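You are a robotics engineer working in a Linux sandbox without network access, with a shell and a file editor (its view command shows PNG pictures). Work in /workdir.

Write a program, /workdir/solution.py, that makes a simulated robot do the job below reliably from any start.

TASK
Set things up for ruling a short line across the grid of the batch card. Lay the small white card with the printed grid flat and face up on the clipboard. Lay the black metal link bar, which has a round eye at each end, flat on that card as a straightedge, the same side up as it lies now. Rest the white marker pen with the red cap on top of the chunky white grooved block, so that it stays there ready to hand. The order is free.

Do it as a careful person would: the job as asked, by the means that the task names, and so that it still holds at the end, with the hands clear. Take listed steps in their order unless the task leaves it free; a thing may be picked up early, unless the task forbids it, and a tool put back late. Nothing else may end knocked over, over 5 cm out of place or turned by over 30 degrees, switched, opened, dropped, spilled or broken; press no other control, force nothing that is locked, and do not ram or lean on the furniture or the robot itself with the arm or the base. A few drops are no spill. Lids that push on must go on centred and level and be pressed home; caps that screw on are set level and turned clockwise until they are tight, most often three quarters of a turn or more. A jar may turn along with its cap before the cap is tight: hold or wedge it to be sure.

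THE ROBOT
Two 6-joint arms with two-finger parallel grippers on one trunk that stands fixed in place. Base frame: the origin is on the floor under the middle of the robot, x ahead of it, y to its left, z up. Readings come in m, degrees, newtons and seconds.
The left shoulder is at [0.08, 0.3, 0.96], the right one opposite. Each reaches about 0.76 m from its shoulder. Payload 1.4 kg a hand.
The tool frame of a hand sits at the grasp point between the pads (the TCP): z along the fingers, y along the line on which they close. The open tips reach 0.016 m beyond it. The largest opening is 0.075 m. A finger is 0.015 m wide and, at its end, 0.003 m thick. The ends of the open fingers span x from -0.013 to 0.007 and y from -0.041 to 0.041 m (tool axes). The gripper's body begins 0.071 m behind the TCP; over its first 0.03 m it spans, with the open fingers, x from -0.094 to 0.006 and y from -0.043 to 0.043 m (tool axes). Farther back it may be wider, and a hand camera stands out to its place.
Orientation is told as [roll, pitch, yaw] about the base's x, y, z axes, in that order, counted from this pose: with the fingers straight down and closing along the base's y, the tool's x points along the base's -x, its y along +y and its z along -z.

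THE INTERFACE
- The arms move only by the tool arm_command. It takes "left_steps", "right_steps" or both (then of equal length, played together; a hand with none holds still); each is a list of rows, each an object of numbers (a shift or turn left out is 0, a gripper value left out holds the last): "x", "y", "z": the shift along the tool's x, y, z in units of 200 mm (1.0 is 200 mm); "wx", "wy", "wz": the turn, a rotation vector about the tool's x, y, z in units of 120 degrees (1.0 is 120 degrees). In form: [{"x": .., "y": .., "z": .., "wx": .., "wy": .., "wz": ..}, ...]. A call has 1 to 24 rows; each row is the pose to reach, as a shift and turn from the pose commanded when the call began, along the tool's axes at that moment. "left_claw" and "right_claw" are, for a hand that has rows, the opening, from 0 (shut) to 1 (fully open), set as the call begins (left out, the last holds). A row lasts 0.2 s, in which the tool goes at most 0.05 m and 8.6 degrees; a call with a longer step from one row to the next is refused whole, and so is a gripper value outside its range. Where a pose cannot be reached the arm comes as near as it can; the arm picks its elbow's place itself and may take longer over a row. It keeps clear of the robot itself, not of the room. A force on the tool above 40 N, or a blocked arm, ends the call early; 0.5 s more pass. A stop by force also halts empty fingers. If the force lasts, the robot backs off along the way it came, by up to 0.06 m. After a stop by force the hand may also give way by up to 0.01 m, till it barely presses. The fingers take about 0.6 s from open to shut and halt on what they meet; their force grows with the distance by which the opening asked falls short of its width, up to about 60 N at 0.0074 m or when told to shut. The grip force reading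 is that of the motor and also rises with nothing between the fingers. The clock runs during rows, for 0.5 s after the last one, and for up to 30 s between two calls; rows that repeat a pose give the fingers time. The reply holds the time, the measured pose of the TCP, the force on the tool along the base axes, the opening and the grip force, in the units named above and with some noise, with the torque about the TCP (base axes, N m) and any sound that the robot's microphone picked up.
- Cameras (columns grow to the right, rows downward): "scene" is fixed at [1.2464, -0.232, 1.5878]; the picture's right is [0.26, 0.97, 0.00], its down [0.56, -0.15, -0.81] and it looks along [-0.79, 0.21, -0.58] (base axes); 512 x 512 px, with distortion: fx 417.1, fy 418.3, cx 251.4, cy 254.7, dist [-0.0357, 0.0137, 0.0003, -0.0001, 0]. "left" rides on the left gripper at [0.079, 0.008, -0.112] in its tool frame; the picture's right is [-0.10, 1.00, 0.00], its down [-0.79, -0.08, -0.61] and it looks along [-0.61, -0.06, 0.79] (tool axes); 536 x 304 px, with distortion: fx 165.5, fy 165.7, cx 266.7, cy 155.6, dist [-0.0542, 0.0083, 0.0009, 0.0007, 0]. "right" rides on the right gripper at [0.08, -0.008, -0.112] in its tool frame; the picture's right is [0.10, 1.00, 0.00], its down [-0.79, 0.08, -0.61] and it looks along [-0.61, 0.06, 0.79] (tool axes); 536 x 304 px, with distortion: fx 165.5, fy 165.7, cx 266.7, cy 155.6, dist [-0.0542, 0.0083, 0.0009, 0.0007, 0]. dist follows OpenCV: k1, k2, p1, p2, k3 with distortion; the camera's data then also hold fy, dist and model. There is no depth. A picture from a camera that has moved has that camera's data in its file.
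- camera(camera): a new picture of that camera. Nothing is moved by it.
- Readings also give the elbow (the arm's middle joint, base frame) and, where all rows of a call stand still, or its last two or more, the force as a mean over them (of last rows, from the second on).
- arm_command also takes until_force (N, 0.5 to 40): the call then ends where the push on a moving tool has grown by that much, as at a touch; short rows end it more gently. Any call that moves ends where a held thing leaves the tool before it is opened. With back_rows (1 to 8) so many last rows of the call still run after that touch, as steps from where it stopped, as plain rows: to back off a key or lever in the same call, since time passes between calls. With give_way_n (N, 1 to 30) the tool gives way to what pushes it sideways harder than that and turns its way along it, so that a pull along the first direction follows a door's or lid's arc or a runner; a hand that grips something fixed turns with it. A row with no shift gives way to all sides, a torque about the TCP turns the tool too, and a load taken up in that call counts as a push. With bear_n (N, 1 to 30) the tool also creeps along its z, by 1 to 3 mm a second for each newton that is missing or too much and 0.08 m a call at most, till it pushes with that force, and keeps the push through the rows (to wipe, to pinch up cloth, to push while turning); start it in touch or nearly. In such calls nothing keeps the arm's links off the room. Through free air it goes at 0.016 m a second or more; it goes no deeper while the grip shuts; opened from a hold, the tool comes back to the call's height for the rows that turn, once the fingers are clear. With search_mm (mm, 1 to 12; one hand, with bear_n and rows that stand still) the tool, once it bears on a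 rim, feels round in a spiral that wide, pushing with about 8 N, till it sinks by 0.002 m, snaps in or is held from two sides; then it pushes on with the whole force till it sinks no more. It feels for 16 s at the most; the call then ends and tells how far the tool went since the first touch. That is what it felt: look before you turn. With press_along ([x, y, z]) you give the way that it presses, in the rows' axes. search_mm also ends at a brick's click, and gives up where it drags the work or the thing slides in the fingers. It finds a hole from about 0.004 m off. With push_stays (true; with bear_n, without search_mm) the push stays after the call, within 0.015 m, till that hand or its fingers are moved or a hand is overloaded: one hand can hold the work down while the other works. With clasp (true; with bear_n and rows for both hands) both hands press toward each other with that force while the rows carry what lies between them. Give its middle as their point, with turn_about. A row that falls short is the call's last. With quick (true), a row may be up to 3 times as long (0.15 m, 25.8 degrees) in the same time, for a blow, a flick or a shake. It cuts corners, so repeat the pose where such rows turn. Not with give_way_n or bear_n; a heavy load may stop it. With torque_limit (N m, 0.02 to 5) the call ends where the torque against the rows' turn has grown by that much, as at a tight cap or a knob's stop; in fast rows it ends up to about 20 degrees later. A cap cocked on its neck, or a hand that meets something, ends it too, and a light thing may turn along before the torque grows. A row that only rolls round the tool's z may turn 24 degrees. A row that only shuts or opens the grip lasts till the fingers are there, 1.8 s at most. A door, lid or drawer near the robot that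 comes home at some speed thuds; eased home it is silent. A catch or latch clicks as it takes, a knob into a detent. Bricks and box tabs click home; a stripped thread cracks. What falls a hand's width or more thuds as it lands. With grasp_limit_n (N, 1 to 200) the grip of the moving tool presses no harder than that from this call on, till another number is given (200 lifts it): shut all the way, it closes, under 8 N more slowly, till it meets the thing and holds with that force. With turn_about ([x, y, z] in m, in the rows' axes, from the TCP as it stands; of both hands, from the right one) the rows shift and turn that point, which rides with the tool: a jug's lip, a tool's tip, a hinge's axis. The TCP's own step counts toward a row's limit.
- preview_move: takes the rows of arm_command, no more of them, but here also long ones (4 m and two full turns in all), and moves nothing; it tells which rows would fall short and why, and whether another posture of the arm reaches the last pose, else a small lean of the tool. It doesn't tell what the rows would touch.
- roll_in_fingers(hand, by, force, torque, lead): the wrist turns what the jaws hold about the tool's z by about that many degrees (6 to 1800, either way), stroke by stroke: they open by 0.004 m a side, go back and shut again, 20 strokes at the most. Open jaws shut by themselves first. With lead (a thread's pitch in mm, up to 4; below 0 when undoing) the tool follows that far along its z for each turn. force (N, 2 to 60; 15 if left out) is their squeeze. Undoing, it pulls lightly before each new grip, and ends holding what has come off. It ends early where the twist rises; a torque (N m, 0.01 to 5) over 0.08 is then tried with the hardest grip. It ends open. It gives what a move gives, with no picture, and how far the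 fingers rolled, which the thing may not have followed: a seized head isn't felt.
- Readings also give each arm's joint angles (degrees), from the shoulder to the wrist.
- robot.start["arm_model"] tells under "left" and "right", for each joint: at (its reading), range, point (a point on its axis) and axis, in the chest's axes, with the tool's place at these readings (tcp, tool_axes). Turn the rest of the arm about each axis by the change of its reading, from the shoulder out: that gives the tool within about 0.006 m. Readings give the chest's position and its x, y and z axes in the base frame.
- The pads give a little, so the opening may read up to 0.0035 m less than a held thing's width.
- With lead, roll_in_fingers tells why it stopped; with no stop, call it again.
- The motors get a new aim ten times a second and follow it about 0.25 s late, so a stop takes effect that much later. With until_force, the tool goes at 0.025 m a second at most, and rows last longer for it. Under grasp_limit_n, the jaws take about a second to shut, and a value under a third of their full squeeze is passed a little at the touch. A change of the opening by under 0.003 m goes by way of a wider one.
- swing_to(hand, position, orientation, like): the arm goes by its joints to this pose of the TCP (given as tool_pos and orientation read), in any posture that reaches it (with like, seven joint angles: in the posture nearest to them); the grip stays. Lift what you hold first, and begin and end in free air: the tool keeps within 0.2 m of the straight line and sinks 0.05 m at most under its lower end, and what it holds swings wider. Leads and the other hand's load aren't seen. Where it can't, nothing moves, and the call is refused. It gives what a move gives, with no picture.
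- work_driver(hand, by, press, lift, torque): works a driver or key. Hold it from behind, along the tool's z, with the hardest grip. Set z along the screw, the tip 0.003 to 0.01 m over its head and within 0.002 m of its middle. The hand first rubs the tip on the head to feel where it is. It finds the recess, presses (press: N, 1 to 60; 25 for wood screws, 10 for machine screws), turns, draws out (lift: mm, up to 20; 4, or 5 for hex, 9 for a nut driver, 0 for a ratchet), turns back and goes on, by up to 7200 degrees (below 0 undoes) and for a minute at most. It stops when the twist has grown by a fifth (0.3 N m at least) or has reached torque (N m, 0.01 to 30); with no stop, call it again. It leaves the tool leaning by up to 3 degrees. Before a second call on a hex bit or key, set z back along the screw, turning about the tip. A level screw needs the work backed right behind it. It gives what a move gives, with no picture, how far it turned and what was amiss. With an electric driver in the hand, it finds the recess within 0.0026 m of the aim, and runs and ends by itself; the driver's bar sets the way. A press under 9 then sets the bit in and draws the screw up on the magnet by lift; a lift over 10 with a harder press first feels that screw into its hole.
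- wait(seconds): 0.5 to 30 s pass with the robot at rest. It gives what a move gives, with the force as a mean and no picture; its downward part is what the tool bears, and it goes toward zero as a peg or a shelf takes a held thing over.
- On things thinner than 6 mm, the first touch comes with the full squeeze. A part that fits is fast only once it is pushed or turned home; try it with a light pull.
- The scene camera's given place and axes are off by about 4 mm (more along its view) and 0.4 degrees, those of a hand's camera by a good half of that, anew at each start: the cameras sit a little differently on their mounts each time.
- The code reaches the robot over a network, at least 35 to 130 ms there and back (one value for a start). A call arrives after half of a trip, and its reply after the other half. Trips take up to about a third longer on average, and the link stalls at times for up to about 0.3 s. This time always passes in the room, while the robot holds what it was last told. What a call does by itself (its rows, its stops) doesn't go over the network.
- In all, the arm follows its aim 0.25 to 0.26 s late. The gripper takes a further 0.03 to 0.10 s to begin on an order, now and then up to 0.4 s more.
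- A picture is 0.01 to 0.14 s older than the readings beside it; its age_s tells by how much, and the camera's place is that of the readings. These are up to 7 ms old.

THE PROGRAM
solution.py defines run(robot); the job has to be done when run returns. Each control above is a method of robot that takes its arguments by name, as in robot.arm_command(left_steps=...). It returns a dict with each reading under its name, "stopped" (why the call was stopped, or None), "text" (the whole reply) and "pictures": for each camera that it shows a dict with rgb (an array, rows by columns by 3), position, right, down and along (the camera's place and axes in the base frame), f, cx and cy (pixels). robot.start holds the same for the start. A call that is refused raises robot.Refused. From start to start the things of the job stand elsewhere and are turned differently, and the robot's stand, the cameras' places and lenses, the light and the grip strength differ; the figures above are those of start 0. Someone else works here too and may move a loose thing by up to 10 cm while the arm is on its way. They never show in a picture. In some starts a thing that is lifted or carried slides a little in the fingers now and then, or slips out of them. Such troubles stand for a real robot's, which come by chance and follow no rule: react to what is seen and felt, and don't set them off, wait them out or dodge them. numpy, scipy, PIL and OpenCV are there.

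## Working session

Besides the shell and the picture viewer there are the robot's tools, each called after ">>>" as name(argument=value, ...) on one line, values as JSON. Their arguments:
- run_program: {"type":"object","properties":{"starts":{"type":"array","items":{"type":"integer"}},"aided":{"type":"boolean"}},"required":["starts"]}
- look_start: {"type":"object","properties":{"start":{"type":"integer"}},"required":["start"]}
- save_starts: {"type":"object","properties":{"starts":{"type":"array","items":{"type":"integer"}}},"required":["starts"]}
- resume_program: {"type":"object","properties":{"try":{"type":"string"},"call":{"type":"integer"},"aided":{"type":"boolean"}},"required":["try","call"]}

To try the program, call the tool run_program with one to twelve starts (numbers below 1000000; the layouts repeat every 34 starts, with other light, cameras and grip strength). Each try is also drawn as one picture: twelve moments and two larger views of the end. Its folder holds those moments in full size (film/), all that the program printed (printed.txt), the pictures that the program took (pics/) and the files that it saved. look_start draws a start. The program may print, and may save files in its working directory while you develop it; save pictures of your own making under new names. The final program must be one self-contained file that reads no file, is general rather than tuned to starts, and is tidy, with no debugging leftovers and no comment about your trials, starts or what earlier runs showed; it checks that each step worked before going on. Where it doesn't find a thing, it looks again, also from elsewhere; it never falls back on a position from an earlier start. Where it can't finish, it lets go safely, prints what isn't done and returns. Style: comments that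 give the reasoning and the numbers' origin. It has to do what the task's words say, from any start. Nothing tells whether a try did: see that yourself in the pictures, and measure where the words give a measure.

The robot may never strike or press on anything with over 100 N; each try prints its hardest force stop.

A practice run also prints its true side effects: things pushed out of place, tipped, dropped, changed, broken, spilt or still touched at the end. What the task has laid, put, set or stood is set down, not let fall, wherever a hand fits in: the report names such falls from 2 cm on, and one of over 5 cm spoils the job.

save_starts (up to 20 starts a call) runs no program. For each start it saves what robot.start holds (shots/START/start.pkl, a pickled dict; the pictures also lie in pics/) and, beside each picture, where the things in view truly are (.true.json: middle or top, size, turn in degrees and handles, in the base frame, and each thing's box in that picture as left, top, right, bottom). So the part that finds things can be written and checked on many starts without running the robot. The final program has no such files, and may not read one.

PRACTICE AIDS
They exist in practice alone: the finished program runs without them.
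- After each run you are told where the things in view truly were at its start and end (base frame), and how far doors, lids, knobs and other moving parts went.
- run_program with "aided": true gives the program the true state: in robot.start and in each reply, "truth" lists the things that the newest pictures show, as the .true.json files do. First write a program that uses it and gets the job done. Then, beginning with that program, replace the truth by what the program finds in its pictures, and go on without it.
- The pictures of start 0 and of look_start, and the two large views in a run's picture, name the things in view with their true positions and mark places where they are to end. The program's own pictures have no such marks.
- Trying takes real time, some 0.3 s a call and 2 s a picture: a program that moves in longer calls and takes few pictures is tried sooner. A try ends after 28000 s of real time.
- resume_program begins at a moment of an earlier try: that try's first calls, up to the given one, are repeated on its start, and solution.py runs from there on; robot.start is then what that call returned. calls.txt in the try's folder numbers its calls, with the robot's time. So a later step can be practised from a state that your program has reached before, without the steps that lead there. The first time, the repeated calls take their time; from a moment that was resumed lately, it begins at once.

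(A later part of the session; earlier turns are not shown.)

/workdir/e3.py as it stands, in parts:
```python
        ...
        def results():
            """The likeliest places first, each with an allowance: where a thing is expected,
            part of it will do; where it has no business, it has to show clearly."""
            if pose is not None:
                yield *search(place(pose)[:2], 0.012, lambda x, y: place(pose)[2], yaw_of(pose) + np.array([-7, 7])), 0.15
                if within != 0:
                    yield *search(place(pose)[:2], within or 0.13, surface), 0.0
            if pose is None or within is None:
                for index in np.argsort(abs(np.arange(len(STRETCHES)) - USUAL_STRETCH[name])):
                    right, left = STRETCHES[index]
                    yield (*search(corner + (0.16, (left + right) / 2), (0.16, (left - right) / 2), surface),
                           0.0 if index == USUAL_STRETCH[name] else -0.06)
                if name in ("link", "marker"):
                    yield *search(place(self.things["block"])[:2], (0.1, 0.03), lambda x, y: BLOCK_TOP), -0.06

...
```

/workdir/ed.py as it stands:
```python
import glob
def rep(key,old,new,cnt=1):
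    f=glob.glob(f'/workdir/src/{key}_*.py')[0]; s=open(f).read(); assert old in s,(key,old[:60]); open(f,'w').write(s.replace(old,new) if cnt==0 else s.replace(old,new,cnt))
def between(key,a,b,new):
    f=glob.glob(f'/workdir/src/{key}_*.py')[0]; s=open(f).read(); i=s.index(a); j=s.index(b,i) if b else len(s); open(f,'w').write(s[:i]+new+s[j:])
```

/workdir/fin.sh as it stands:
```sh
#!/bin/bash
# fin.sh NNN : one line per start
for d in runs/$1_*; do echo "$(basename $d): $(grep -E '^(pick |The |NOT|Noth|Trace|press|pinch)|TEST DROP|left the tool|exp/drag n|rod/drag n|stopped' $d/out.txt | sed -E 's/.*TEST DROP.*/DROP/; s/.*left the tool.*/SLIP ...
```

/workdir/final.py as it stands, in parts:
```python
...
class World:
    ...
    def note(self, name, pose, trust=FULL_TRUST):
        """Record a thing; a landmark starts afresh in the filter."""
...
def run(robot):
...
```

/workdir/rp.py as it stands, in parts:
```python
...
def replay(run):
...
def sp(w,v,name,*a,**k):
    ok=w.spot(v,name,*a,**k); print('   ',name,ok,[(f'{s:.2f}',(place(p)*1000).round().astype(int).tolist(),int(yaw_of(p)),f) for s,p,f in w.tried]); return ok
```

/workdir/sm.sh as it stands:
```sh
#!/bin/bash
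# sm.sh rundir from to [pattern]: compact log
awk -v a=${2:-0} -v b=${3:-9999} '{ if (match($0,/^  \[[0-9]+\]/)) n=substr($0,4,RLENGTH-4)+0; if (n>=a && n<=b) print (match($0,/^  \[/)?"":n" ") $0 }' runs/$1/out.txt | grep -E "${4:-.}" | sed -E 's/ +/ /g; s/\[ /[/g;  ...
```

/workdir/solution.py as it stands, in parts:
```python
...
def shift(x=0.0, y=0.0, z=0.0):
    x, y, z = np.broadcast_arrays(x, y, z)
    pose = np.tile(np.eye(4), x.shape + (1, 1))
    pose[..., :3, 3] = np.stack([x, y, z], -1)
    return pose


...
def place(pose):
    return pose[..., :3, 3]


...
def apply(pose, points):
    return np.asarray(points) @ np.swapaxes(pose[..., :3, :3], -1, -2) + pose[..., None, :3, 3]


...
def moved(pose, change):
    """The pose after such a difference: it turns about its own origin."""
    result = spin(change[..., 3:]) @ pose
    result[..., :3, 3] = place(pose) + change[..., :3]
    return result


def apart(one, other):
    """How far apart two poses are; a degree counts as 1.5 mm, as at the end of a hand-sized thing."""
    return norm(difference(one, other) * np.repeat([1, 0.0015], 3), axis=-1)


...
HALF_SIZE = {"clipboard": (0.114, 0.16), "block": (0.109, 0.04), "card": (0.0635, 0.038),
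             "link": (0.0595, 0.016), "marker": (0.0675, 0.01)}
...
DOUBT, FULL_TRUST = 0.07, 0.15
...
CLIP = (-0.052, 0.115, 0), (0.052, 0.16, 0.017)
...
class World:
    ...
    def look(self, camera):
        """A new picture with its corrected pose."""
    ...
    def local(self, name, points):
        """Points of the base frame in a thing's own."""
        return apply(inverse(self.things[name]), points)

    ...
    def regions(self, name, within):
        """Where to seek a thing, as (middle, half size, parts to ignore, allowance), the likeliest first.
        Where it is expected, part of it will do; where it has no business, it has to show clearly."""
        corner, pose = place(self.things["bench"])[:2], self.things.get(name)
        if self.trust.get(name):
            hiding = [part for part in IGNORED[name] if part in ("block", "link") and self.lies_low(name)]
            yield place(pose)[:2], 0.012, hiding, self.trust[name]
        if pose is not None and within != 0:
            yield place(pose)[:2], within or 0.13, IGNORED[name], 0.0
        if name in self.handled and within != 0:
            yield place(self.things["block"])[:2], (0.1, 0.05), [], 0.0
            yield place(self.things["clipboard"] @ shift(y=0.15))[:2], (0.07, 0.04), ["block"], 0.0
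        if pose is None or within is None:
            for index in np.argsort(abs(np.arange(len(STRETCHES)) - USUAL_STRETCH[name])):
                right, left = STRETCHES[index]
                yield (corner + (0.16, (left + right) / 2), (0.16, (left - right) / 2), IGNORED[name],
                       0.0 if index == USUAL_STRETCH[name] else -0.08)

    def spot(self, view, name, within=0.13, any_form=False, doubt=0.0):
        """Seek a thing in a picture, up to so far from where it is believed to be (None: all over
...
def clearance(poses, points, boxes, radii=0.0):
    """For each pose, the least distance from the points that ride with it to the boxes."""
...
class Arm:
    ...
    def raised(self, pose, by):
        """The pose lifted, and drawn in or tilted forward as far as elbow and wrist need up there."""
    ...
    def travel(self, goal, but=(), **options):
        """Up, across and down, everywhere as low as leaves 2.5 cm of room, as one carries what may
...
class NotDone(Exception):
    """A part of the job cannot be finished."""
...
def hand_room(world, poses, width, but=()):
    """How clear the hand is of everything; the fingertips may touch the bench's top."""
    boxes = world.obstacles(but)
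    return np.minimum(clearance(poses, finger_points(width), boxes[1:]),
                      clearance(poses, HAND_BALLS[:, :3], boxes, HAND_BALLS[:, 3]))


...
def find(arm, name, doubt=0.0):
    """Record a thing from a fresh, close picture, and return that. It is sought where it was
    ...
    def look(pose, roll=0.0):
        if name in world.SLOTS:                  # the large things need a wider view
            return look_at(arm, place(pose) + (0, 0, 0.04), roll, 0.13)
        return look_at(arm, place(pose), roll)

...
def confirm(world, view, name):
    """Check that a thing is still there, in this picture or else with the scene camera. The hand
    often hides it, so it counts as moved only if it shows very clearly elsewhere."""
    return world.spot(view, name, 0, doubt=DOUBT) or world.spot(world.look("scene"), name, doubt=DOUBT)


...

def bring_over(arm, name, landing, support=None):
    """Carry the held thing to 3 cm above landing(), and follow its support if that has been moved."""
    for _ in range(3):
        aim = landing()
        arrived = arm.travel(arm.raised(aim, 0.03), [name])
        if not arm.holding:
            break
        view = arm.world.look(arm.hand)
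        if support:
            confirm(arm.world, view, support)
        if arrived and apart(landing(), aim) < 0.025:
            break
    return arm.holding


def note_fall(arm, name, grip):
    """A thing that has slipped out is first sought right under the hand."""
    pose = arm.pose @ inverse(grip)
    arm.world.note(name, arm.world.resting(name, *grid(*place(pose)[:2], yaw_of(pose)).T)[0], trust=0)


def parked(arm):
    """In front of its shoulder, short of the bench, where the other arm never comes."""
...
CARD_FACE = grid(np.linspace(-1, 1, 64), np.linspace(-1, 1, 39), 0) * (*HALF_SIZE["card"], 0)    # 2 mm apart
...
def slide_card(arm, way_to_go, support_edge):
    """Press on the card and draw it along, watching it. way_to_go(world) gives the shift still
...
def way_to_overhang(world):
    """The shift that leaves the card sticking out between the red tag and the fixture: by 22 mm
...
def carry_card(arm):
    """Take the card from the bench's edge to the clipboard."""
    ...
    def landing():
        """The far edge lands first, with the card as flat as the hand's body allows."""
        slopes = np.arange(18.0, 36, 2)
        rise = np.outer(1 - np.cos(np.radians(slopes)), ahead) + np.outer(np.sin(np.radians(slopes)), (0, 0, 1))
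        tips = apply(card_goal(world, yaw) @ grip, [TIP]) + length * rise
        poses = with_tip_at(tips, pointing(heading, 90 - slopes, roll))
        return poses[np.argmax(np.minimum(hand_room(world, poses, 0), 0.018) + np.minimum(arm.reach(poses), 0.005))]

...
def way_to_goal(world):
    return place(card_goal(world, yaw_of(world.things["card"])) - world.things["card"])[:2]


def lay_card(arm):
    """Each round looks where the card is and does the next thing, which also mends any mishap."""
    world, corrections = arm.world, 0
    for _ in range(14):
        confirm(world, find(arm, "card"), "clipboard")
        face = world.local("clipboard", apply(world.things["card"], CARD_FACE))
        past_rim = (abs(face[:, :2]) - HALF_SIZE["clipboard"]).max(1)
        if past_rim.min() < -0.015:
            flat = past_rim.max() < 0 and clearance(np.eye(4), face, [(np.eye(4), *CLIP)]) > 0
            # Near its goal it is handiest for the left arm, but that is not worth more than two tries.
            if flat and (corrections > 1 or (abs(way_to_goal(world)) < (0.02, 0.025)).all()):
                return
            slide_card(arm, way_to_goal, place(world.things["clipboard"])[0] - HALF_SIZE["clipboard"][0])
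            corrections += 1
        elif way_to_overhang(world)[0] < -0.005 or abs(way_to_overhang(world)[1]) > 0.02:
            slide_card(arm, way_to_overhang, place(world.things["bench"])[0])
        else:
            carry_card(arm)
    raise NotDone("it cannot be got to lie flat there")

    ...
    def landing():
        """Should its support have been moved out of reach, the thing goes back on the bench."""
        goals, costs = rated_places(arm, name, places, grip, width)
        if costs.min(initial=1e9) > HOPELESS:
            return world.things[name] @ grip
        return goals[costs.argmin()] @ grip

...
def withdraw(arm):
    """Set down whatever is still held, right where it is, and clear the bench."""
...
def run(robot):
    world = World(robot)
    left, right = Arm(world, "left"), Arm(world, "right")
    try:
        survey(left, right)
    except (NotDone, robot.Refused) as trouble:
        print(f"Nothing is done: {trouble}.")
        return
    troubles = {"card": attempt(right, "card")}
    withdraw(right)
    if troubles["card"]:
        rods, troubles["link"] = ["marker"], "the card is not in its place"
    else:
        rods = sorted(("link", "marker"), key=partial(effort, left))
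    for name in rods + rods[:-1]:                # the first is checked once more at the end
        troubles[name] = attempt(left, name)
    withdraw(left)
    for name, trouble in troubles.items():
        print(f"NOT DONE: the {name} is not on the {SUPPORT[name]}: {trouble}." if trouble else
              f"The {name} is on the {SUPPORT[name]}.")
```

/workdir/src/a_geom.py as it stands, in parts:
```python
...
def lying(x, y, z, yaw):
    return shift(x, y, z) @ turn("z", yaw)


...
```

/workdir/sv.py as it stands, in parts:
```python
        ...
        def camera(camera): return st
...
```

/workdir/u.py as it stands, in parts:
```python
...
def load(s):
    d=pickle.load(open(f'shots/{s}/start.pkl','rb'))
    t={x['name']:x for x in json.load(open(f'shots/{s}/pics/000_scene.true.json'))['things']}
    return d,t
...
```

```bash
cd /workdir; cat rp.py mont.py; cat runs/045_start1005/calls.txt | cut -c1-150 | sed -n '1,12p'; ls runs/045_start1005/pics | grep png | tr '\n' ' '
```

```text
# offline replay of an unaided run's pictures
import json,os
from harness import *
exec(source())
from PIL import Image
def pic(f):
    d=json.load(open(f[:-4]+'.json')); d['rgb']=np.array(Image.open(f).convert('RGB')); return d
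class Fake:
    def __init__(s,run):
        s.fs=sorted(glob.glob(f'runs/{run}/pics/*.png'))[3:]; s.i=0
        s.start=pickle.load(open(glob.glob(f'runs/*_{run.split("_")[1]}/log.pkl')[0],'rb'))[0][2]
    def wait(s,seconds): return s.start
    def camera(s,camera): return {'pictures':{camera:pic(s.fs[s.i])}}
def replay(run):
    r=Fake(run); w=World(r)
    for r.i,f in enumerate(r.fs):
        n,cam=os.path.basename(f)[:-4].split('_'); v=w.look(cam)
        if 'bench' not in w.things:
            w.note('bench',v.search(SHAPES["bench"], lambda x, y, yaw: lying(x, y, BENCH_TOP, yaw),(0.35, 0.2, 0), (0.7, 0.62, 0), v.clear)[1])
        for m in('block','clipboard'):
            if m not in w.things: w.spot(v,m)
        yield int(n),cam,v,w
def sp(w,v,name,*a,**k):
    ok=w.spot(v,name,*a,**k); print('   ',name,ok,[(f'{s:.2f}',(place(p)*1000).round().astype(int).tolist(),int(yaw_of(p)),f) for s,p,f in w.tried]); return ok
# mont.py RUN first last [cols] : montage of pics
import sys,glob,cv2,numpy as np,os
fs=[f for f in sorted(glob.glob(f'runs/{sys.argv[1]}/pics/*.png')) if int(sys.argv[2])<=int(os.path.basename(f)[:3])<=int(sys.argv[3])]
cols=int(sys.argv[4]) if len(sys.argv)>4 else 3
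ims=[]
for f in fs:
    im=cv2.imread(f); 
    if 'scene' in f: continue
    cv2.putText(im,os.path.basename(f)[:-4],(5,18),0,.6,(0,255,255),2); ims.append(im)
while len(ims)%cols: ims.append(ims[0]*0)
cv2.imwrite('v/a.png',np.vstack([np.hstack(ims[i:i+cols]) for i in range(0,len(ims),cols)]))
1 0.1 s camera
2 3.1 s arm_command
3 6.5 s arm_command
4 6.5 s camera
5 8.4 s camera
6 20.2 s arm_command
7 21.7 s wait
8 21.8 s camera
9 26.4 s arm_command
10 28.0 s wait
11 28.1 s camera
12 34.6 s arm_command
000_left.png 000_right.png 000_scene.png 001_scene.png 005_scene.png 006_scene.png 010_right.png 014_right.png 019_right.png 023_right.png 027_right.png 034_right.png 038_right.png 045_right.png 049_right.png 056_right.png 060_right.png 063_right.png 069_right.png 075_right.png 078_right.png 086_right.png 097_right.png 102_left.png 105_left.png 110_left.png 113_left.png 117_left.png 120_left.png 136_left.png 137_scene.png 140_left.png 144_left.png 145_scene.png 157_left.png 158_scene.png 172_left.png 173_scene.png 176_left.png 177_scene.png 180_left.png 185_left.png 187_scene.png 190_left.png 193_left.png 197_left.png 200_left.png 204_left.png 207_left.png 212_left.png 215_left.png 218_left.png 234_left.png 238_left.png 250_left.png 254_left.png 271_left.png 272_scene.png 284_left.png 285_scene.png 288_left.png 289_scene.png 292_left.png 296_left.png 298_scene.png 301_left.png 304_left.png 307_left.png 311_left.png 314_left.png 317_left.png 
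```

View /workdir/runs/045_start1005/film.png

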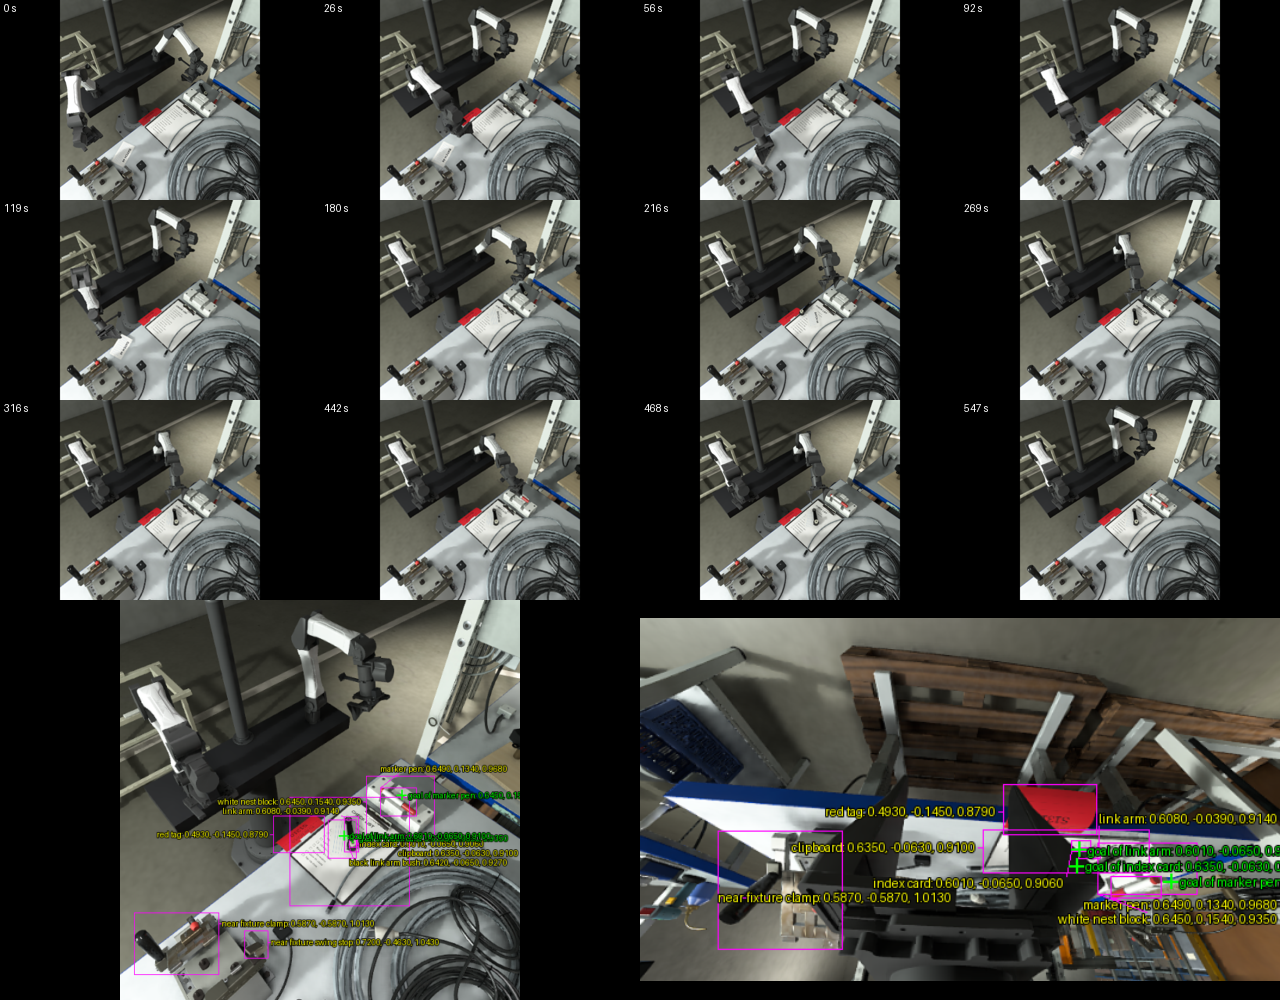

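```bash
cd /workdir && python mont.py 045_start1005 97 185 3; awk '$1>=105 && $1<=160' runs/045_start1005/calls.txt | tr '\n' ';'
```

```text
105 203.4 s arm_command;106 204.9 s arm_command;107 207.5 s arm_command;108 210.3 s arm_command;109 211.9 s wait;110 212.0 s camera;111 216.0 s camera;112 220.7 s arm_command;113 222.2 s wait;114 222.3 s camera;115 228.2 s arm_command;116 229.8 s wait;117 229.8 s camera;118 231.5 s camera;119 233.4 s arm_command;120 234.5 s arm_command;121 235.3 s arm_command;122 236.1 s arm_command;123 236.9 s arm_command;124 237.7 s arm_command;125 241.5 s arm_command;126 244.1 s arm_command;127 247.0 s arm_command;128 248.6 s wait;129 248.7 s camera;130 249.1 s camera;131 251.8 s arm_command;132 253.4 s arm_command;133 254.3 s arm_command;134 255.1 s arm_command;135 257.0 s arm_command;136 257.8 s arm_command;137 258.6 s arm_command;138 259.7 s arm_command;139 261.5 s arm_command;140 264.2 s arm_command;141 266.5 s arm_command;142 268.1 s wait;143 268.2 s camera;144 268.7 s camera;145 270.6 s arm_command;146 272.2 s wait;147 272.2 s camera;148 273.1 s camera;149 279.9 s arm_command;150 281.5 s wait;151 281.5 s camera;152 288.2 s arm_command;153 289.3 s arm_command;154 290.9 s wait;155 291.0 s camera;156 295.9 s arm_command;157 296.0 s camera;158 302.4 s arm_command;159 304.0 s wait;160 304.1 s camera;
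```

View /workdir/v/a.png

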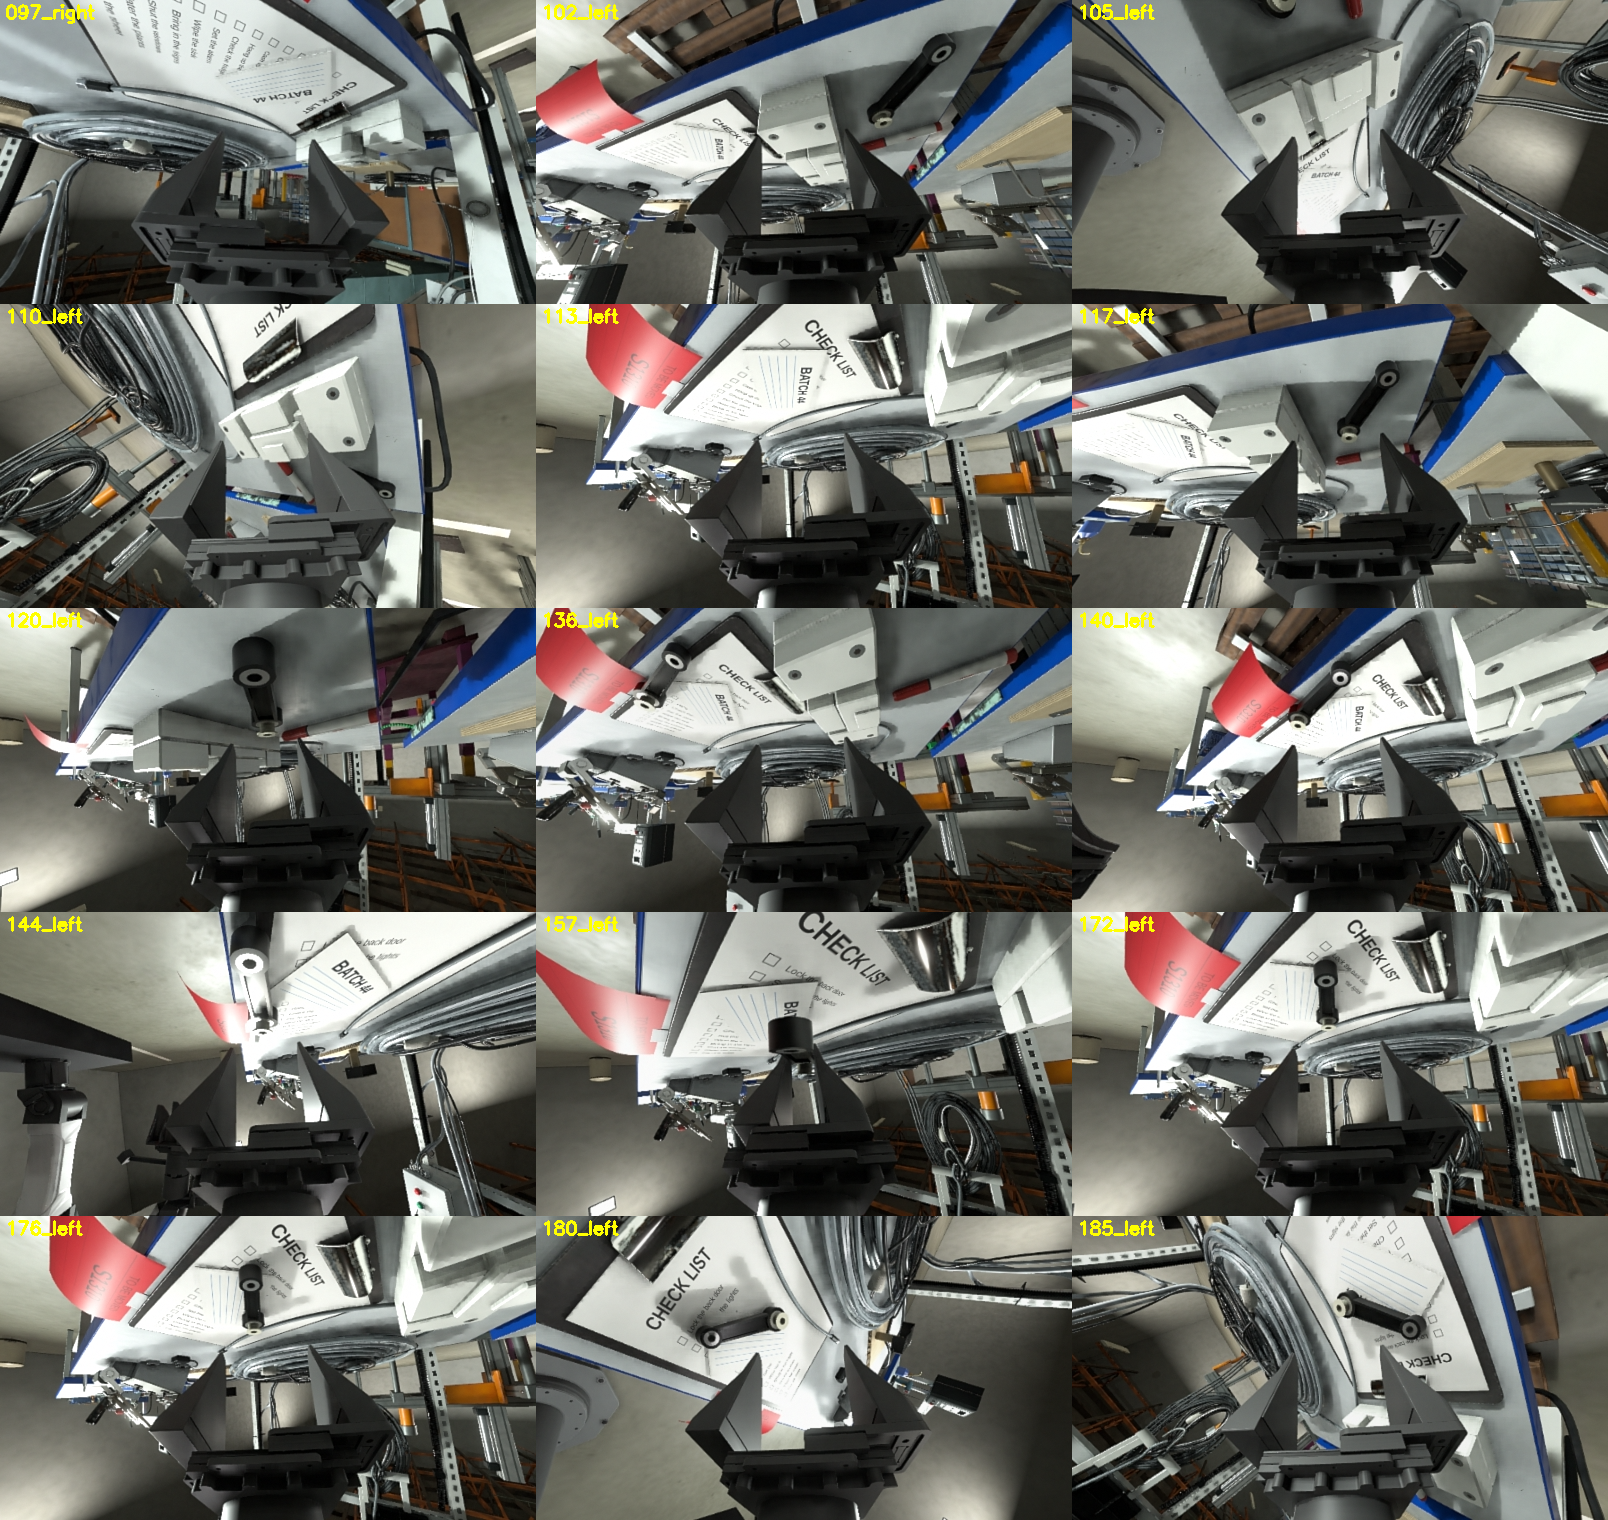

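```bash
cd /workdir && for d in runs/036_* runs/044_*; do awk '/bring_over/{f=1} /set_down\/settle/{f=0} /carry_card\/nudge/{f=0} f&&/spot card/{printf "%s %s yaw %s | ",$3,$4,$0~/\] +-?[0-9]+ err/?gensub(/.*\] +(-?[0-9]+) err.*/,"\\1",1):"?"} END{print ""}' $d/out.txt; done; cat > t13.py <<'E'
from rp import *
import pickle
class F2(Fake):
    def __init__(s,run):
        s.fs=sorted(glob.glob(f'runs/{run}/pics/*.png'))[3:]; s.i=0
        s.start=pickle.load(open(f'shots/{run.split("start")[1]}/start.pkl','rb'))
import rp; rp.Fake=F2
for n,cam,v,w in replay('045_start1005'):
    if n in(113,117,136,140,144,157,158,172,180,185):
        print(n,cam)
        if n==113: w.note('card',lying(.6,-.04,.904,-35),0)
        old=w.things['card'],w.trust['card']
        sp(w,v,'card',.04)
    if n>185: break
E
```

```text
NO 0.34 yaw -30 | ok 0.60 yaw -30 | 
NO 0.33 yaw 155 | NO 0.55 yaw 93 | 
ok 0.46 yaw 150 | 
NO 0.44 yaw -35 | NO 0.60 yaw 91 | 

ok 0.70 yaw 150 | 
NO 0.41 yaw 133 | NO 0.50 yaw 93 | 
ok 0.59 yaw 161 | 
ok 0.48 yaw -33 | 
ok 0.69 yaw -28 | 
ok 0.58 yaw 144 | 
ok 0.52 yaw 141 | 
ok 0.49 yaw -18 | 
ok 0.60 yaw 148 | 
ok 0.65 yaw -39 | 
ok 0.49 yaw 132 | 
ok 0.59 yaw 148 | ok 0.67 yaw 148 | ok 0.68 yaw 148 | 
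NO 0.39 yaw 174 | NO 0.55 yaw -96 | 
NO 0.44 yaw 139 | NO 0.53 yaw 93 | 
ok 0.51 yaw 145 | 
ok 0.48 yaw -33 | 
ok 0.50 yaw -38 | 
NO 0.43 yaw 132 | NO 0.50 yaw 91 | NO 0.39 yaw 134 | NO 0.52 yaw 91 | 
ok 0.55 yaw -33 | 
```

>>> save_starts(starts=[1005])

```text
shots/1005: start.pkl, pics/000_scene.true.json, pics/000_right.true.json, pics/000_left.true.json
```

```bash
cd /workdir && sed -i "s#pickle.load(open(glob.glob(f'runs/\*_{run.split(\"_\")\[1\]}/log.pkl')\[0\],'rb'))\[0\]\[2\]#pickle.load(open(f'shots/{run.split(\"start\")[1]}/start.pkl','rb'))#" rp.py && python t13.py
```

```text
113 left
    card True [('0.77', [610, -39, 904], -39, 'card')]
117 left
    card True [('0.74', [610, -38, 904], -40, 'card')]
136 left
    card True [('0.74', [606, -53, 904], -36, 'card')]
140 left
    card True [('0.67', [607, -54, 904], -36, 'card')]
144 left
    card True [('0.81', [605, -49, 904], -36, 'card')]
157 left
    card True [('0.44', [599, -66, 904], -55, 'card'), ('0.45', [598, -65, 904], -57, 'card')]
158 scene
    card False [('0.40', [599, -63, 904], -49, 'card')]
172 left
    card False [('0.36', [632, -89, 904], -37, 'card')]
180 left
    card False [('0.39', [564, -43, 904], 49, 'card')]
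185 left
    card False [('0.41', [606, -54, 904], -32, 'card')]
```

```bash
cd /workdir && python - <<'E'
from ed import *
rep('f','''    """Check that a thing is still there, in this picture or else with the scene camera. The hand
    often hides it, so it counts as moved only if it shows very clearly elsewhere."""
    return world.spot(view, name, 0, doubt=DOUBT) or''','''    """Check that a thing is still there, in this picture or else with the scene camera. The hand
    often hides it, so it counts as moved away only if it shows very clearly elsewhere."""
    return world.spot(view, name, 0.03) or''')
rep('d','if pose is not None and within != 0:','if pose is not None:')
rep('d','if name in self.handled and within != 0:','if name in self.handled:')
between('f','def bring_over','def note_fall','''def bring_over(arm, name, landing, support=None):
    """Carry the held thing to 3 cm above landing(), and follow its support if that has been moved."""
    world = arm.world
    for _ in range(3):
        aim = landing()
        stop = arm.raised(aim, 0.03)
        if support == "card":                    # up to 4 cm to one side, or the load would hide the heading
            aside = np.linspace(0, 0.04, 5)
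            stops = np.array([arm.raised(shift(*-by * world.things["card"][:3, 1]) @ aim, 0.03) for by in aside])
            stop = stops[np.argmax(np.minimum(hand_room(world, stops, arm.width, [name]), 0.015) + aside / 20)]
        arrived = arm.travel(stop, [name])
        if not arm.holding:
            break
        view = world.look(arm.hand)
        if support:
            confirm(world, view, support)
        if arrived and apart(landing(), aim) < 0.025:
            break
    return arm.holding


''')
between('f','def lay_card',None,'''def card_on_clipboard(world):
    """Whether the card lies on it by 15 mm at least, and whether wholly and clear of the clip, and so flat."""
    face = world.local("clipboard", apply(world.things["card"], CARD_FACE))
    past_rim = (abs(face[:, :2]) - HALF_SIZE["clipboard"]).max(1)
    return past_rim.min() < -0.015, past_rim.max() < 0 and clearance(np.eye(4), face, [(np.eye(4), *CLIP)]) > 0


def lay_card(arm):
    """Each round looks where the card is and does the next thing, which also mends any mishap."""
    world, corrections = arm.world, 0
    for _ in range(14):
        confirm(world, find(arm, "card"), "clipboard")
        partly, wholly = card_on_clipboard(world)
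        # Near its goal it is handiest for the left arm, but that is not worth more than two tries.
        if wholly and (corrections > 1 or (abs(way_to_goal(world)) < (0.02, 0.025)).all()):
            return
        if partly:
            slide_card(arm, way_to_goal, place(world.things["clipboard"])[0] - HALF_SIZE["clipboard"][0])
            corrections += 1
        elif way_to_overhang(world)[0] < -0.005 or abs(way_to_overhang(world)[1]) > 0.02:
            slide_card(arm, way_to_overhang, place(world.things["bench"])[0])
        else:
            carry_card(arm)
    raise NotDone("it cannot be got to lie flat there")
''')
rep('h','''    withdraw(left)
''','''    withdraw(left)
    if not troubles["card"] and not all(card_on_clipboard(world)):
        troubles["card"] = "it has been pushed onto the clip or over the rim"
''')
E
cp devsol.py solution.py; cat devsol.py devdrop.py
```

```text
import sys; sys.path.insert(0,'/workdir')
import harness
open('all.py','w').write(harness.source())
exec(compile(harness.source(),'all.py','exec')); harness.instrument(globals()); real_run=run
def run(robot): harness.main(globals(),robot)
import sys; sys.path.insert(0,'/workdir')
import harness
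open('all.py','w').write(harness.source())
exec(compile(harness.source(),'all.py','exec')); harness.instrument(globals()); real_run=run
def run(robot):
    g=np.random.default_rng(int(abs(robot.start['pictures']['scene']['f'])*1000))
    harness.drops(globals(),{n:list(g.uniform(.2,.75,c)) for n,c in (('link',2),('marker',2),('card',1))})
    harness.main(globals(),robot)
```

>>> run_program(starts=[1005,245,1012,1013,1014,1015], aided=true)

```text
start 1005: the program ran to its end; ended at 299 s after 165 calls; force stops 0; side effects: none; picture: runs/047_start1005/film.png
truly, at the start (base frame, m): index card middle [0.576, -0.417, 0.901], turned -67.0 degrees; clipboard middle [0.636, -0.063, 0.91], turned 2.0 degrees; link arm middle [0.583, 0.279, 0.907], turned -31.0 degrees; marker pen middle [0.701, 0.29, 0.909], turned -79.0 degrees; white nest block middle [0.645, 0.154, 0.935], turned 0.0 degrees; black link arm bush middle [0.62, 0.256, 0.92], slid to 0.0 (shut 0.0, open 0.01); near fixture clamp middle [0.587, -0.587, 1.013], turned to 31.0 degrees (shut 0.0, open 95.0); red tag middle [0.493, -0.145, 0.879], turned 0.0 degrees; near fixture swing stop middle [0.72, -0.463, 1.043], turned to -90.0 degrees (shut -90.0, open 0.0); sensor lead middle [0.781, -0.55, 0.931]
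truly, at the end (base frame, m): index card middle [0.606, -0.032, 0.906], turned -42.0 degrees; clipboard middle [0.635, -0.063, 0.91], turned 2.0 degrees; link arm middle [0.606, -0.036, 0.914], turned -43.0 degrees; marker pen middle [0.62, 0.132, 0.969], turned 1.0 degrees; white nest block middle [0.645, 0.154, 0.935], turned 0.0 degrees; red tag middle [0.493, -0.145, 0.879], turned 0.0 degrees; near fixture clamp middle [0.587, -0.587, 1.013], turned to 31.0 degrees (shut 0.0, open 95.0); black link arm bush middle [0.638, -0.065, 0.927], slid to 0.0 (shut 0.0, open 0.01); near fixture swing stop middle [0.72, -0.463, 1.043], turned to -90.0 degrees (shut -90.0, open 0.0)
truly, parts that move: black link arm bush slides from 0 (shut) to 10 (open) mm: 0 at the start, 0 to 0 on the way, 0 at the end; near fixture clamp turns from 0 (shut) to 95 (open) degrees: 31 at the start, 31 to 31 on the way, 31 at the end; near fixture swing stop turns from -90 (shut) to 0 (open) degrees: -90 at the start, -90 to -90 on the way, -90 at the end

start 245: the program ran to its end; ended at 349 s after 185 calls; force stops 0; side effects: none; picture: runs/047_start245/film.png
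truly, at the start (base frame, m): index card middle [0.567, -0.384, 0.901], turned -160.0 degrees; clipboard middle [0.615, -0.003, 0.91], turned 1.0 degrees; link arm middle [0.726, 0.373, 0.907], turned -175.0 degrees; marker pen middle [0.637, 0.313, 0.909], turned -179.0 degrees; white nest block middle [0.634, 0.239, 0.935], turned 5.0 degrees; near fixture clamp middle [0.587, -0.537, 1.013], turned to 31.0 degrees (shut 0.0, open 95.0); black link arm bush middle [0.683, 0.369, 0.92], slid to 0.0 (shut 0.0, open 0.01); near fixture swing stop middle [0.72, -0.413, 1.043], turned to -90.0 degrees (shut -90.0, open 0.0); red tag middle [0.493, -0.095, 0.879], turned 0.0 degrees; purple nutrunner bit middle [0.546, -0.85, 0.889], turned to 0.0 degrees (shut 0.0, open 360.0); sensor lead middle [0.781, -0.5, 0.931]; thin grey lead middle [0.791, 0.12, 0.906]
truly, at the end (base frame, m): index card middle [0.584, 0.033, 0.907], turned 173.0 degrees; clipboard middle [0.607, -0.004, 0.91], turned 2.0 degrees; link arm middle [0.576, 0.032, 0.915], turned 174.0 degrees; marker pen middle [0.641, 0.217, 0.969], turned -175.0 degrees; white nest block middle [0.634, 0.237, 0.935], turned 5.0 degrees; red tag middle [0.493, -0.095, 0.879], turned 0.0 degrees; near fixture clamp middle [0.587, -0.537, 1.013], turned to 31.0 degrees (shut 0.0, open 95.0); black link arm bush middle [0.533, 0.037, 0.928], slid to 0.0 (shut 0.0, open 0.01); near fixture swing stop middle [0.72, -0.413, 1.043], turned to -90.0 degrees (shut -90.0, open 0.0); round sensor connector middle [0.713, -0.19, 0.907], turned 4.0 degrees
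truly, parts that move: near fixture clamp turns from 0 (shut) to 95 (open) degrees: 31 at the start, 31 to 31 on the way, 31 at the end; black link arm bush slides from 0 (shut) to 10 (open) mm: 0 at the start, 0 to 0 on the way, 0 at the end; near fixture swing stop turns from -90 (shut) to 0 (open) degrees: -90 at the start, -90 to -90 on the way, -90 at the end; purple nutrunner bit turns from 0 (shut) to 360 (open) degrees: 0 at the start, 0 to 0 on the way, 0 at the end

start 1012: the program ran to its end; ended at 315 s after 169 calls; force stops 0; side effects: none; picture: runs/047_start1012/film.png
truly, at the start (base frame, m): index card middle [0.601, -0.288, 0.901], turned 102.0 degrees; clipboard middle [0.636, -0.013, 0.91], turned 2.0 degrees; link arm middle [0.652, 0.386, 0.907], turned 1.0 degrees; marker pen middle [0.638, 0.298, 0.909], turned 177.0 degrees; white nest block middle [0.645, 0.204, 0.935], turned 0.0 degrees; red tag middle [0.493, -0.095, 0.879], turned 0.0 degrees; black link arm bush middle [0.695, 0.387, 0.92], slid to 0.0 (shut 0.0, open 0.01); near fixture clamp middle [0.587, -0.537, 1.013], turned to 31.0 degrees (shut 0.0, open 95.0); round sensor connector middle [0.735, -0.195, 0.907], turned 9.0 degrees; near fixture swing stop middle [0.72, -0.413, 1.043], turned to -90.0 degrees (shut -90.0, open 0.0); sensor lead middle [0.781, -0.5, 0.931]; thin grey lead middle [0.794, 0.115, 0.906]
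truly, at the end (base frame, m): index card middle [0.61, 0.013, 0.906], turned 140.0 degrees; clipboard middle [0.633, -0.015, 0.91], turned 2.0 degrees; link arm middle [0.611, 0.009, 0.914], turned -40.0 degrees; marker pen middle [0.654, 0.184, 0.968], turned -179.0 degrees; white nest block middle [0.645, 0.204, 0.935], turned 0.0 degrees; red tag middle [0.493, -0.095, 0.879], turned 0.0 degrees; near fixture clamp middle [0.587, -0.537, 1.013], turned to 31.0 degrees (shut 0.0, open 95.0); near fixture swing stop middle [0.72, -0.413, 1.043], turned to -90.0 degrees (shut -90.0, open 0.0)
truly, parts that move: black link arm bush slides from 0 (shut) to 10 (open) mm: 0 at the start, 0 to 0 on the way, 0 at the end; near fixture clamp turns from 0 (shut) to 95 (open) degrees: 31 at the start, 31 to 31 on the way, 31 at the end; near fixture swing stop turns from -90 (shut) to 0 (open) degrees: -90 at the start, -90 to -90 on the way, -90 at the end

start 1013: the program ran to its end; ended at 247 s after 139 calls; force stops 0; side effects: none; picture: runs/047_start1013/film.png
truly, at the start (base frame, m): index card middle [0.608, -0.364, 0.901], turned 59.0 degrees; clipboard middle [0.636, -0.012, 0.91], turned 2.0 degrees; link arm middle [0.546, 0.371, 0.907], turned 171.0 degrees; marker pen middle [0.649, 0.307, 0.909], turned 178.0 degrees; white nest block middle [0.588, 0.217, 0.935], turned 7.0 degrees; black link arm bush middle [0.503, 0.377, 0.92], slid to 0.0 (shut 0.0, open 0.01); near fixture clamp middle [0.587, -0.537, 1.013], turned to 31.0 degrees (shut 0.0, open 95.0); near fixture swing stop middle [0.72, -0.413, 1.043], turned to -90.0 degrees (shut -90.0, open 0.0); purple nutrunner bit middle [0.546, -0.85, 0.889],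 turned to 0.0 degrees (shut 0.0, open 360.0); red tag middle [0.493, -0.095, 0.879], turned 0.0 degrees; sensor lead middle [0.781, -0.5, 0.931]
truly, at the end (base frame, m): index card middle [0.605, 0.002, 0.906], turned 144.0 degrees; clipboard middle [0.634, -0.014, 0.91], turned 2.0 degrees; link arm middle [0.608, 0.0, 0.914], turned 143.0 degrees; marker pen middle [0.587, 0.199, 0.969], turned -173.0 degrees; white nest block middle [0.588, 0.217, 0.935], turned 7.0 degrees; red tag middle [0.493, -0.095, 0.879], turned 0.0 degrees; near fixture clamp middle [0.587, -0.537, 1.013], turned to 31.0 degrees (shut 0.0, open 95.0); black link arm bush middle [0.573, 0.026, 0.927], slid to 0.0 (shut 0.0, open 0.01); near fixture swing stop middle [0.72, -0.413, 1.043], turned to -90.0 degrees (shut -90.0, open 0.0)
truly, parts that move: black link arm bush slides from 0 (shut) to 10 (open) mm: 0 at the start, 0 to 0 on the way, 0 at the end; near fixture clamp turns from 0 (shut) to 95 (open) degrees: 31 at the start, 31 to 31 on the way, 31 at the end; near fixture swing stop turns from -90 (shut) to 0 (open) degrees: -90 at the start, -90 to -90 on the way, -90 at the end; purple nutrunner bit turns from 0 (shut) to 360 (open) degrees: 0 at the start, 0 to 0 on the way, 0 at the end

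start 1014: the program ran to its end; ended at 280 s after 148 calls; force stops 0; side effects: none; picture: runs/047_start1014/film.png
truly, at the start (base frame, m): index card middle [0.548, -0.361, 0.901], turned 172.0 degrees; clipboard middle [0.586, -0.063, 0.91], turned 2.0 degrees; link arm middle [0.527, 0.315, 0.907], turned 152.0 degrees; marker pen middle [0.67, 0.275, 0.909], turned -138.0 degrees; white nest block middle [0.595, 0.154, 0.935], turned 0.0 degrees; black link arm bush middle [0.489, 0.336, 0.92], slid to 0.0 (shut 0.0, open 0.01); near fixture clamp middle [0.537, -0.587, 1.013], turned to 31.0 degrees (shut 0.0, open 95.0); near fixture swing stop middle [0.67, -0.463, 1.043], turned to -90.0 degrees (shut -90.0, open 0.0); red tag middle [0.443, -0.145, 0.879], turned 0.0 degrees; sensor lead middle [0.731, -0.55, 0.931]; thin grey lead middle [0.744, 0.065, 0.906]; round sensor connector middle [0.685, -0.245, 0.907], turned 9.0 degrees
truly, at the end (base frame, m): index card middle [0.558, -0.049, 0.906], turned 145.0 degrees; clipboard middle [0.582, -0.062, 0.91], turned 2.0 degrees; link arm middle [0.559, -0.05, 0.914], turned 145.0 degrees; marker pen middle [0.582, 0.133, 0.969], turned 179.0 degrees; white nest block middle [0.595, 0.154, 0.935], turned 0.0 degrees; red tag middle [0.443, -0.145, 0.879], turned 0.0 degrees; near fixture clamp middle [0.537, -0.587, 1.013], turned to 31.0 degrees (shut 0.0, open 95.0); black link arm bush middle [0.524, -0.025, 0.927], slid to 0.0 (shut 0.0, open 0.01); near fixture swing stop middle [0.67, -0.463, 1.043], turned to -90.0 degrees (shut -90.0, open 0.0); round sensor connector middle [0.677, -0.247, 0.907], turned 8.0 degrees
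truly, parts that move: black link arm bush slides from 0 (shut) to 10 (open) mm: 0 at the start, 0 to 0 on the way, 0 at the end; near fixture clamp turns from 0 (shut) to 95 (open) degrees: 31 at the start, 31 to 31 on the way, 31 at the end; near fixture swing stop turns from -90 (shut) to 0 (open) degrees: -90 at the start, -90 to -90 on the way, -90 at the end

start 1015: the program ran to its end; ended at 267 s after 152 calls; force stops 0; side effects: none; picture: runs/047_start1015/film.png
truly, at the start (base frame, m): index card middle [0.587, -0.317, 0.901], turned -121.0 degrees; clipboard middle [0.636, -0.063, 0.91], turned 2.0 degrees; link arm middle [0.702, 0.308, 0.907], turned 177.0 degrees; marker pen middle [0.577, 0.279, 0.909], turned 56.0 degrees; white nest block middle [0.645, 0.154, 0.935], turned 0.0 degrees; red tag middle [0.493, -0.145, 0.879], turned 0.0 degrees; black link arm bush middle [0.659, 0.31, 0.92], slid to 0.0 (shut 0.0, open 0.01); round sensor connector middle [0.735, -0.245, 0.907], turned 9.0 degrees; near fixture clamp middle [0.587, -0.587, 1.013], turned to 31.0 degrees (shut 0.0, open 95.0); near fixture swing stop middle [0.72, -0.463, 1.043], turned to -90.0 degrees (shut -90.0, open 0.0)
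truly, at the end (base frame, m): index card middle [0.606, -0.048, 0.906], turned -39.0 degrees; clipboard middle [0.632, -0.067, 0.91], turned 1.0 degrees; link arm middle [0.61, -0.049, 0.914], turned 140.0 degrees; marker pen middle [0.648, 0.131, 0.969], turned 0.0 degrees; white nest block middle [0.645, 0.154, 0.935], turned 0.0 degrees; red tag middle [0.493, -0.145, 0.879], turned 0.0 degrees; near fixture clamp middle [0.587, -0.587, 1.013], turned to 31.0 degrees (shut 0.0, open 95.0); black link arm bush middle [0.577, -0.021, 0.927], slid to 0.0 (shut 0.0, open 0.01); near fixture swing stop middle [0.72, -0.463, 1.043], turned to -90.0 degrees (shut -90.0, open 0.0); round sensor connector middle [0.73, -0.249, 0.907], turned 9.0 degrees
truly, parts that move: black link arm bush slides from 0 (shut) to 10 (open) mm: 0 at the start, 0 to 0 on the way, 0 at the end; near fixture clamp turns from 0 (shut) to 95 (open) degrees: 31 at the start, 31 to 31 on the way, 31 at the end; near fixture swing stop turns from -90 (shut) to 0 (open) degrees: -90 at the start, -90 to -90 on the way, -90 at the end
```

```bash
cd /workdir && ./fin.sh 047; for d in runs/047_*; do awk '/bring_over/{f=1} /set_down\/settle/{f=0} /carry_card\/nudge/{f=0} f&&/spot card/{print}' $d/out.txt; done | cut -c1-110; grep -c . runs/047_start1005/out.txt; ./sm.sh 047_start1012 90 125 . | cut -c1-120
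```

```text
047_start1005: p p P l0f m8f c+ l+ m+ 
047_start1012: p P l0f SLIP l13f m0f c+ l+ m+ 
047_start1013: p P l0f m0f c+ l+ m+ 
047_start1014: p P l0f m4f c+ l+ m+ 
047_start1015: p P l3f SLIP l0f m0f c+ l+ m+ 
047_start245: p P m0f m0f l5f l0f c+ m+ l+ 
      spot card ok 0.76 [608.4 -33.6 904. ] -43 err [ 2.4 -1.6] -1 tilt 0 z 0.906
      spot card ok 0.80 [612.8   9.3 904. ] 140 err [ 2.8 -3.7] 0 tilt 0 z 0.906
      spot card ok 0.80 [605.1  -1.1 904. ] 144 err [ 2.1 -5.1] 0 tilt 0 z 0.906
      spot card ok 0.66 [607.1  -0.1 904. ] 144 err [ 2.1 -2.1] 0 tilt 0 z 0.906
      spot card ok 0.70 [606.6   0.4 904. ] 144 err [ 1.6 -1.6] -0 tilt 0 z 0.906
      spot card ok 0.78 [557.2 -49.6 904. ] 146 err [ 0.2 -3.6] 1 tilt 0 z 0.906
      spot card ok 0.76 [611.  -47.4 904. ] -39 err [5.  0.6] -0 tilt 0 z 0.906
      spot card ok 0.72 [584.5  34.2 904. ] 174 err [ 9.5 -2.8] 1 tilt 1 z 0.907
      spot card NO 0.37 [587.5  35.2 904. ] 172 err [7.5 0.2] -1 tilt 1 z 0.907
      spot card NO 0.55 [669.4  53.  904. ] -95 err [89.4 18. ] 92 tilt 1 z 0.907
190
 [90] 171s pick_up/move n9 [651 390 953] lead [3 -1 2] 0 F [-4 -1 -3] w 20 10 
 [91] 175s bring_over/travel/move n16 [618 56 983] lead [0 0 0] 0 F [2 -2 0] w 3 0 stopped in row 14 (left hand): the he
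 [92] 177s attempt/set_down/grip n4 [617 56 981] lead [0 -0 1] 0 F [1 0 0] w 33 0 
 [93] 180s set_down/nudge n10 [600 66 1031] lead [-3 -0 2] 0 F [7 -3 2] w 33 0 
 [94] 181s look_at/travel/move n3 [579 81 997] lead [-2 -4 2] 0 F [8 -2 1] w 74 0 
 [96] look left fit 0.51
96 TRUE link=[0.636, 0.067, 0.92] y-41 t8
96 spot link, bush left NO 0.61 [687 87 904] 72 err [51 20] 113 tilt 8 z 0.92
 [97] look scene fit 0.56
97 spot link ok 0.65 [641 84 912] 143 err [5 17] -176 tilt 8 z 0.92
 [98] 204s look_at/travel/move n3 [601 106 996] lead [0 -2 3] 0 F [-1 0 -2] w 74 0 
 [100] look left fit 0.48
100 spot link ok 0.72 [641 66 910] -42 err [5 -0] -1 tilt 8 z 0.92
100 spot marker NO 0.29 [661 223 968] -91 err [23 -74] 92
100 pick link 13 final_places [-22 -4 19] 20 42.0
 [101] 215s pick_up/travel/move n9 [603 88 984] lead [-0 -3 -5] 1 F [-3 2 -1] w 54 0 
 [103] look left fit 0.48
103 spot link ok 0.80 [640 65 910] -40 err [4 -1] 1 tilt 8 z 0.92
 [104] 219s pick_up/settle/nudge n5 [611 82 965] lead [1 -5 -7] 0 F [-7 5 -2] w 54 0 
 [105] 220s pick_up/settle/nudge n1 [615 78 967] lead [-0 -4 -8] 1 F [-8 4 -3] w 54 0 
 [106] 220s pick_up/settle/nudge n1 [615 79 963] lead [-2 -3 -4] 0 F [7 -3 3] w 54 0 
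 [107] 222s pick_up/touch_down n5 [621 77 950] lead [-0 -4 -11] 1 F [2 -1 2] w 54 0 
 [108] 223s pick_up/touch_down n1 [622 75 946] lead [-1 -3 -12] 1 F [7 -3 4] w 54 0 
 [109] 224s pick_up/touch_down n1 [622 76 938] lead [-1 -3 -9] 1 F [2 0 2] w 54 0 
 [110] 227s attempt/pick_up/grip n4 [622 76 938] lead [-1 -3 -9] 1 F [-4 2 -1] w 23 0 
 [111] 228s pick_up/touch_down n1 [623 76 942] lead [-1 -3 -8] 1 F [-14 7 -4] w 23 0 
 [112] 228s pick_up/touch_down n1 [624 77 938] lead [-2 -4 -9] 1 F [0 0 2] w 23 0 
 [113] 229s pick_up/touch_down n1 [622 76 930] lead [-2 -4 -7] 0 F [4 -2 0] w 23 0 
 [114] 231s pick_up/take/grip n4 [622 76 930] lead [-2 -4 -7] 0 F [5 -2 1] w 21 18 
 [115] 233s pick_up/move n9 [601 88 969] lead [1 -3 9] 1 F [-1 -1 -3] w 21 17 
 [116] 235s bring_over/travel/move n3 [618 56 961] lead [1 -4 -6] 0 F [1 0 2] w 21 18 
 [118] look left fit 0.40
118 TRUE link=[0.633, 0.047, 0.952] y-40 t2
118 spot card ok 0.80 [612 9 904] 140 err [2 -3] 0
 [119] 239s set_down/settle/nudge n9 [594 21 929] lead [-0 -5 4] 1 F [2 -1 0] w 21 18 
 [120] 240s set_down/settle/nudge n3 [590 20 930] lead [1 -5 14] 1 F [-6 6 -4] w 21 18 
 [121] 241s set_down/settle/nudge n1 [593 19 946] lead [0 -5 7] 1 F [6 -3 0] w 21 18 
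 [122] 243s set_down/touch_down n7 [592 19 932] lead [0 -4 -7] 0 F [0 0 0] w 21 18 
 [123] 244s set_down/touch_down n1 [592 20 929] lead [0 -4 -9] 0 F [1 0 2] w 21 18 
 [124] 245s set_down/touch_down n1 [594 18 928] lead [-2 -3 -13] 1 F [1 0 2] w 21 17 
 [125] 246s set_down/ease_off n3 [596 20 928] lead [-1 -1 -0] 0 F [5 -4 0] w 21 18 
```

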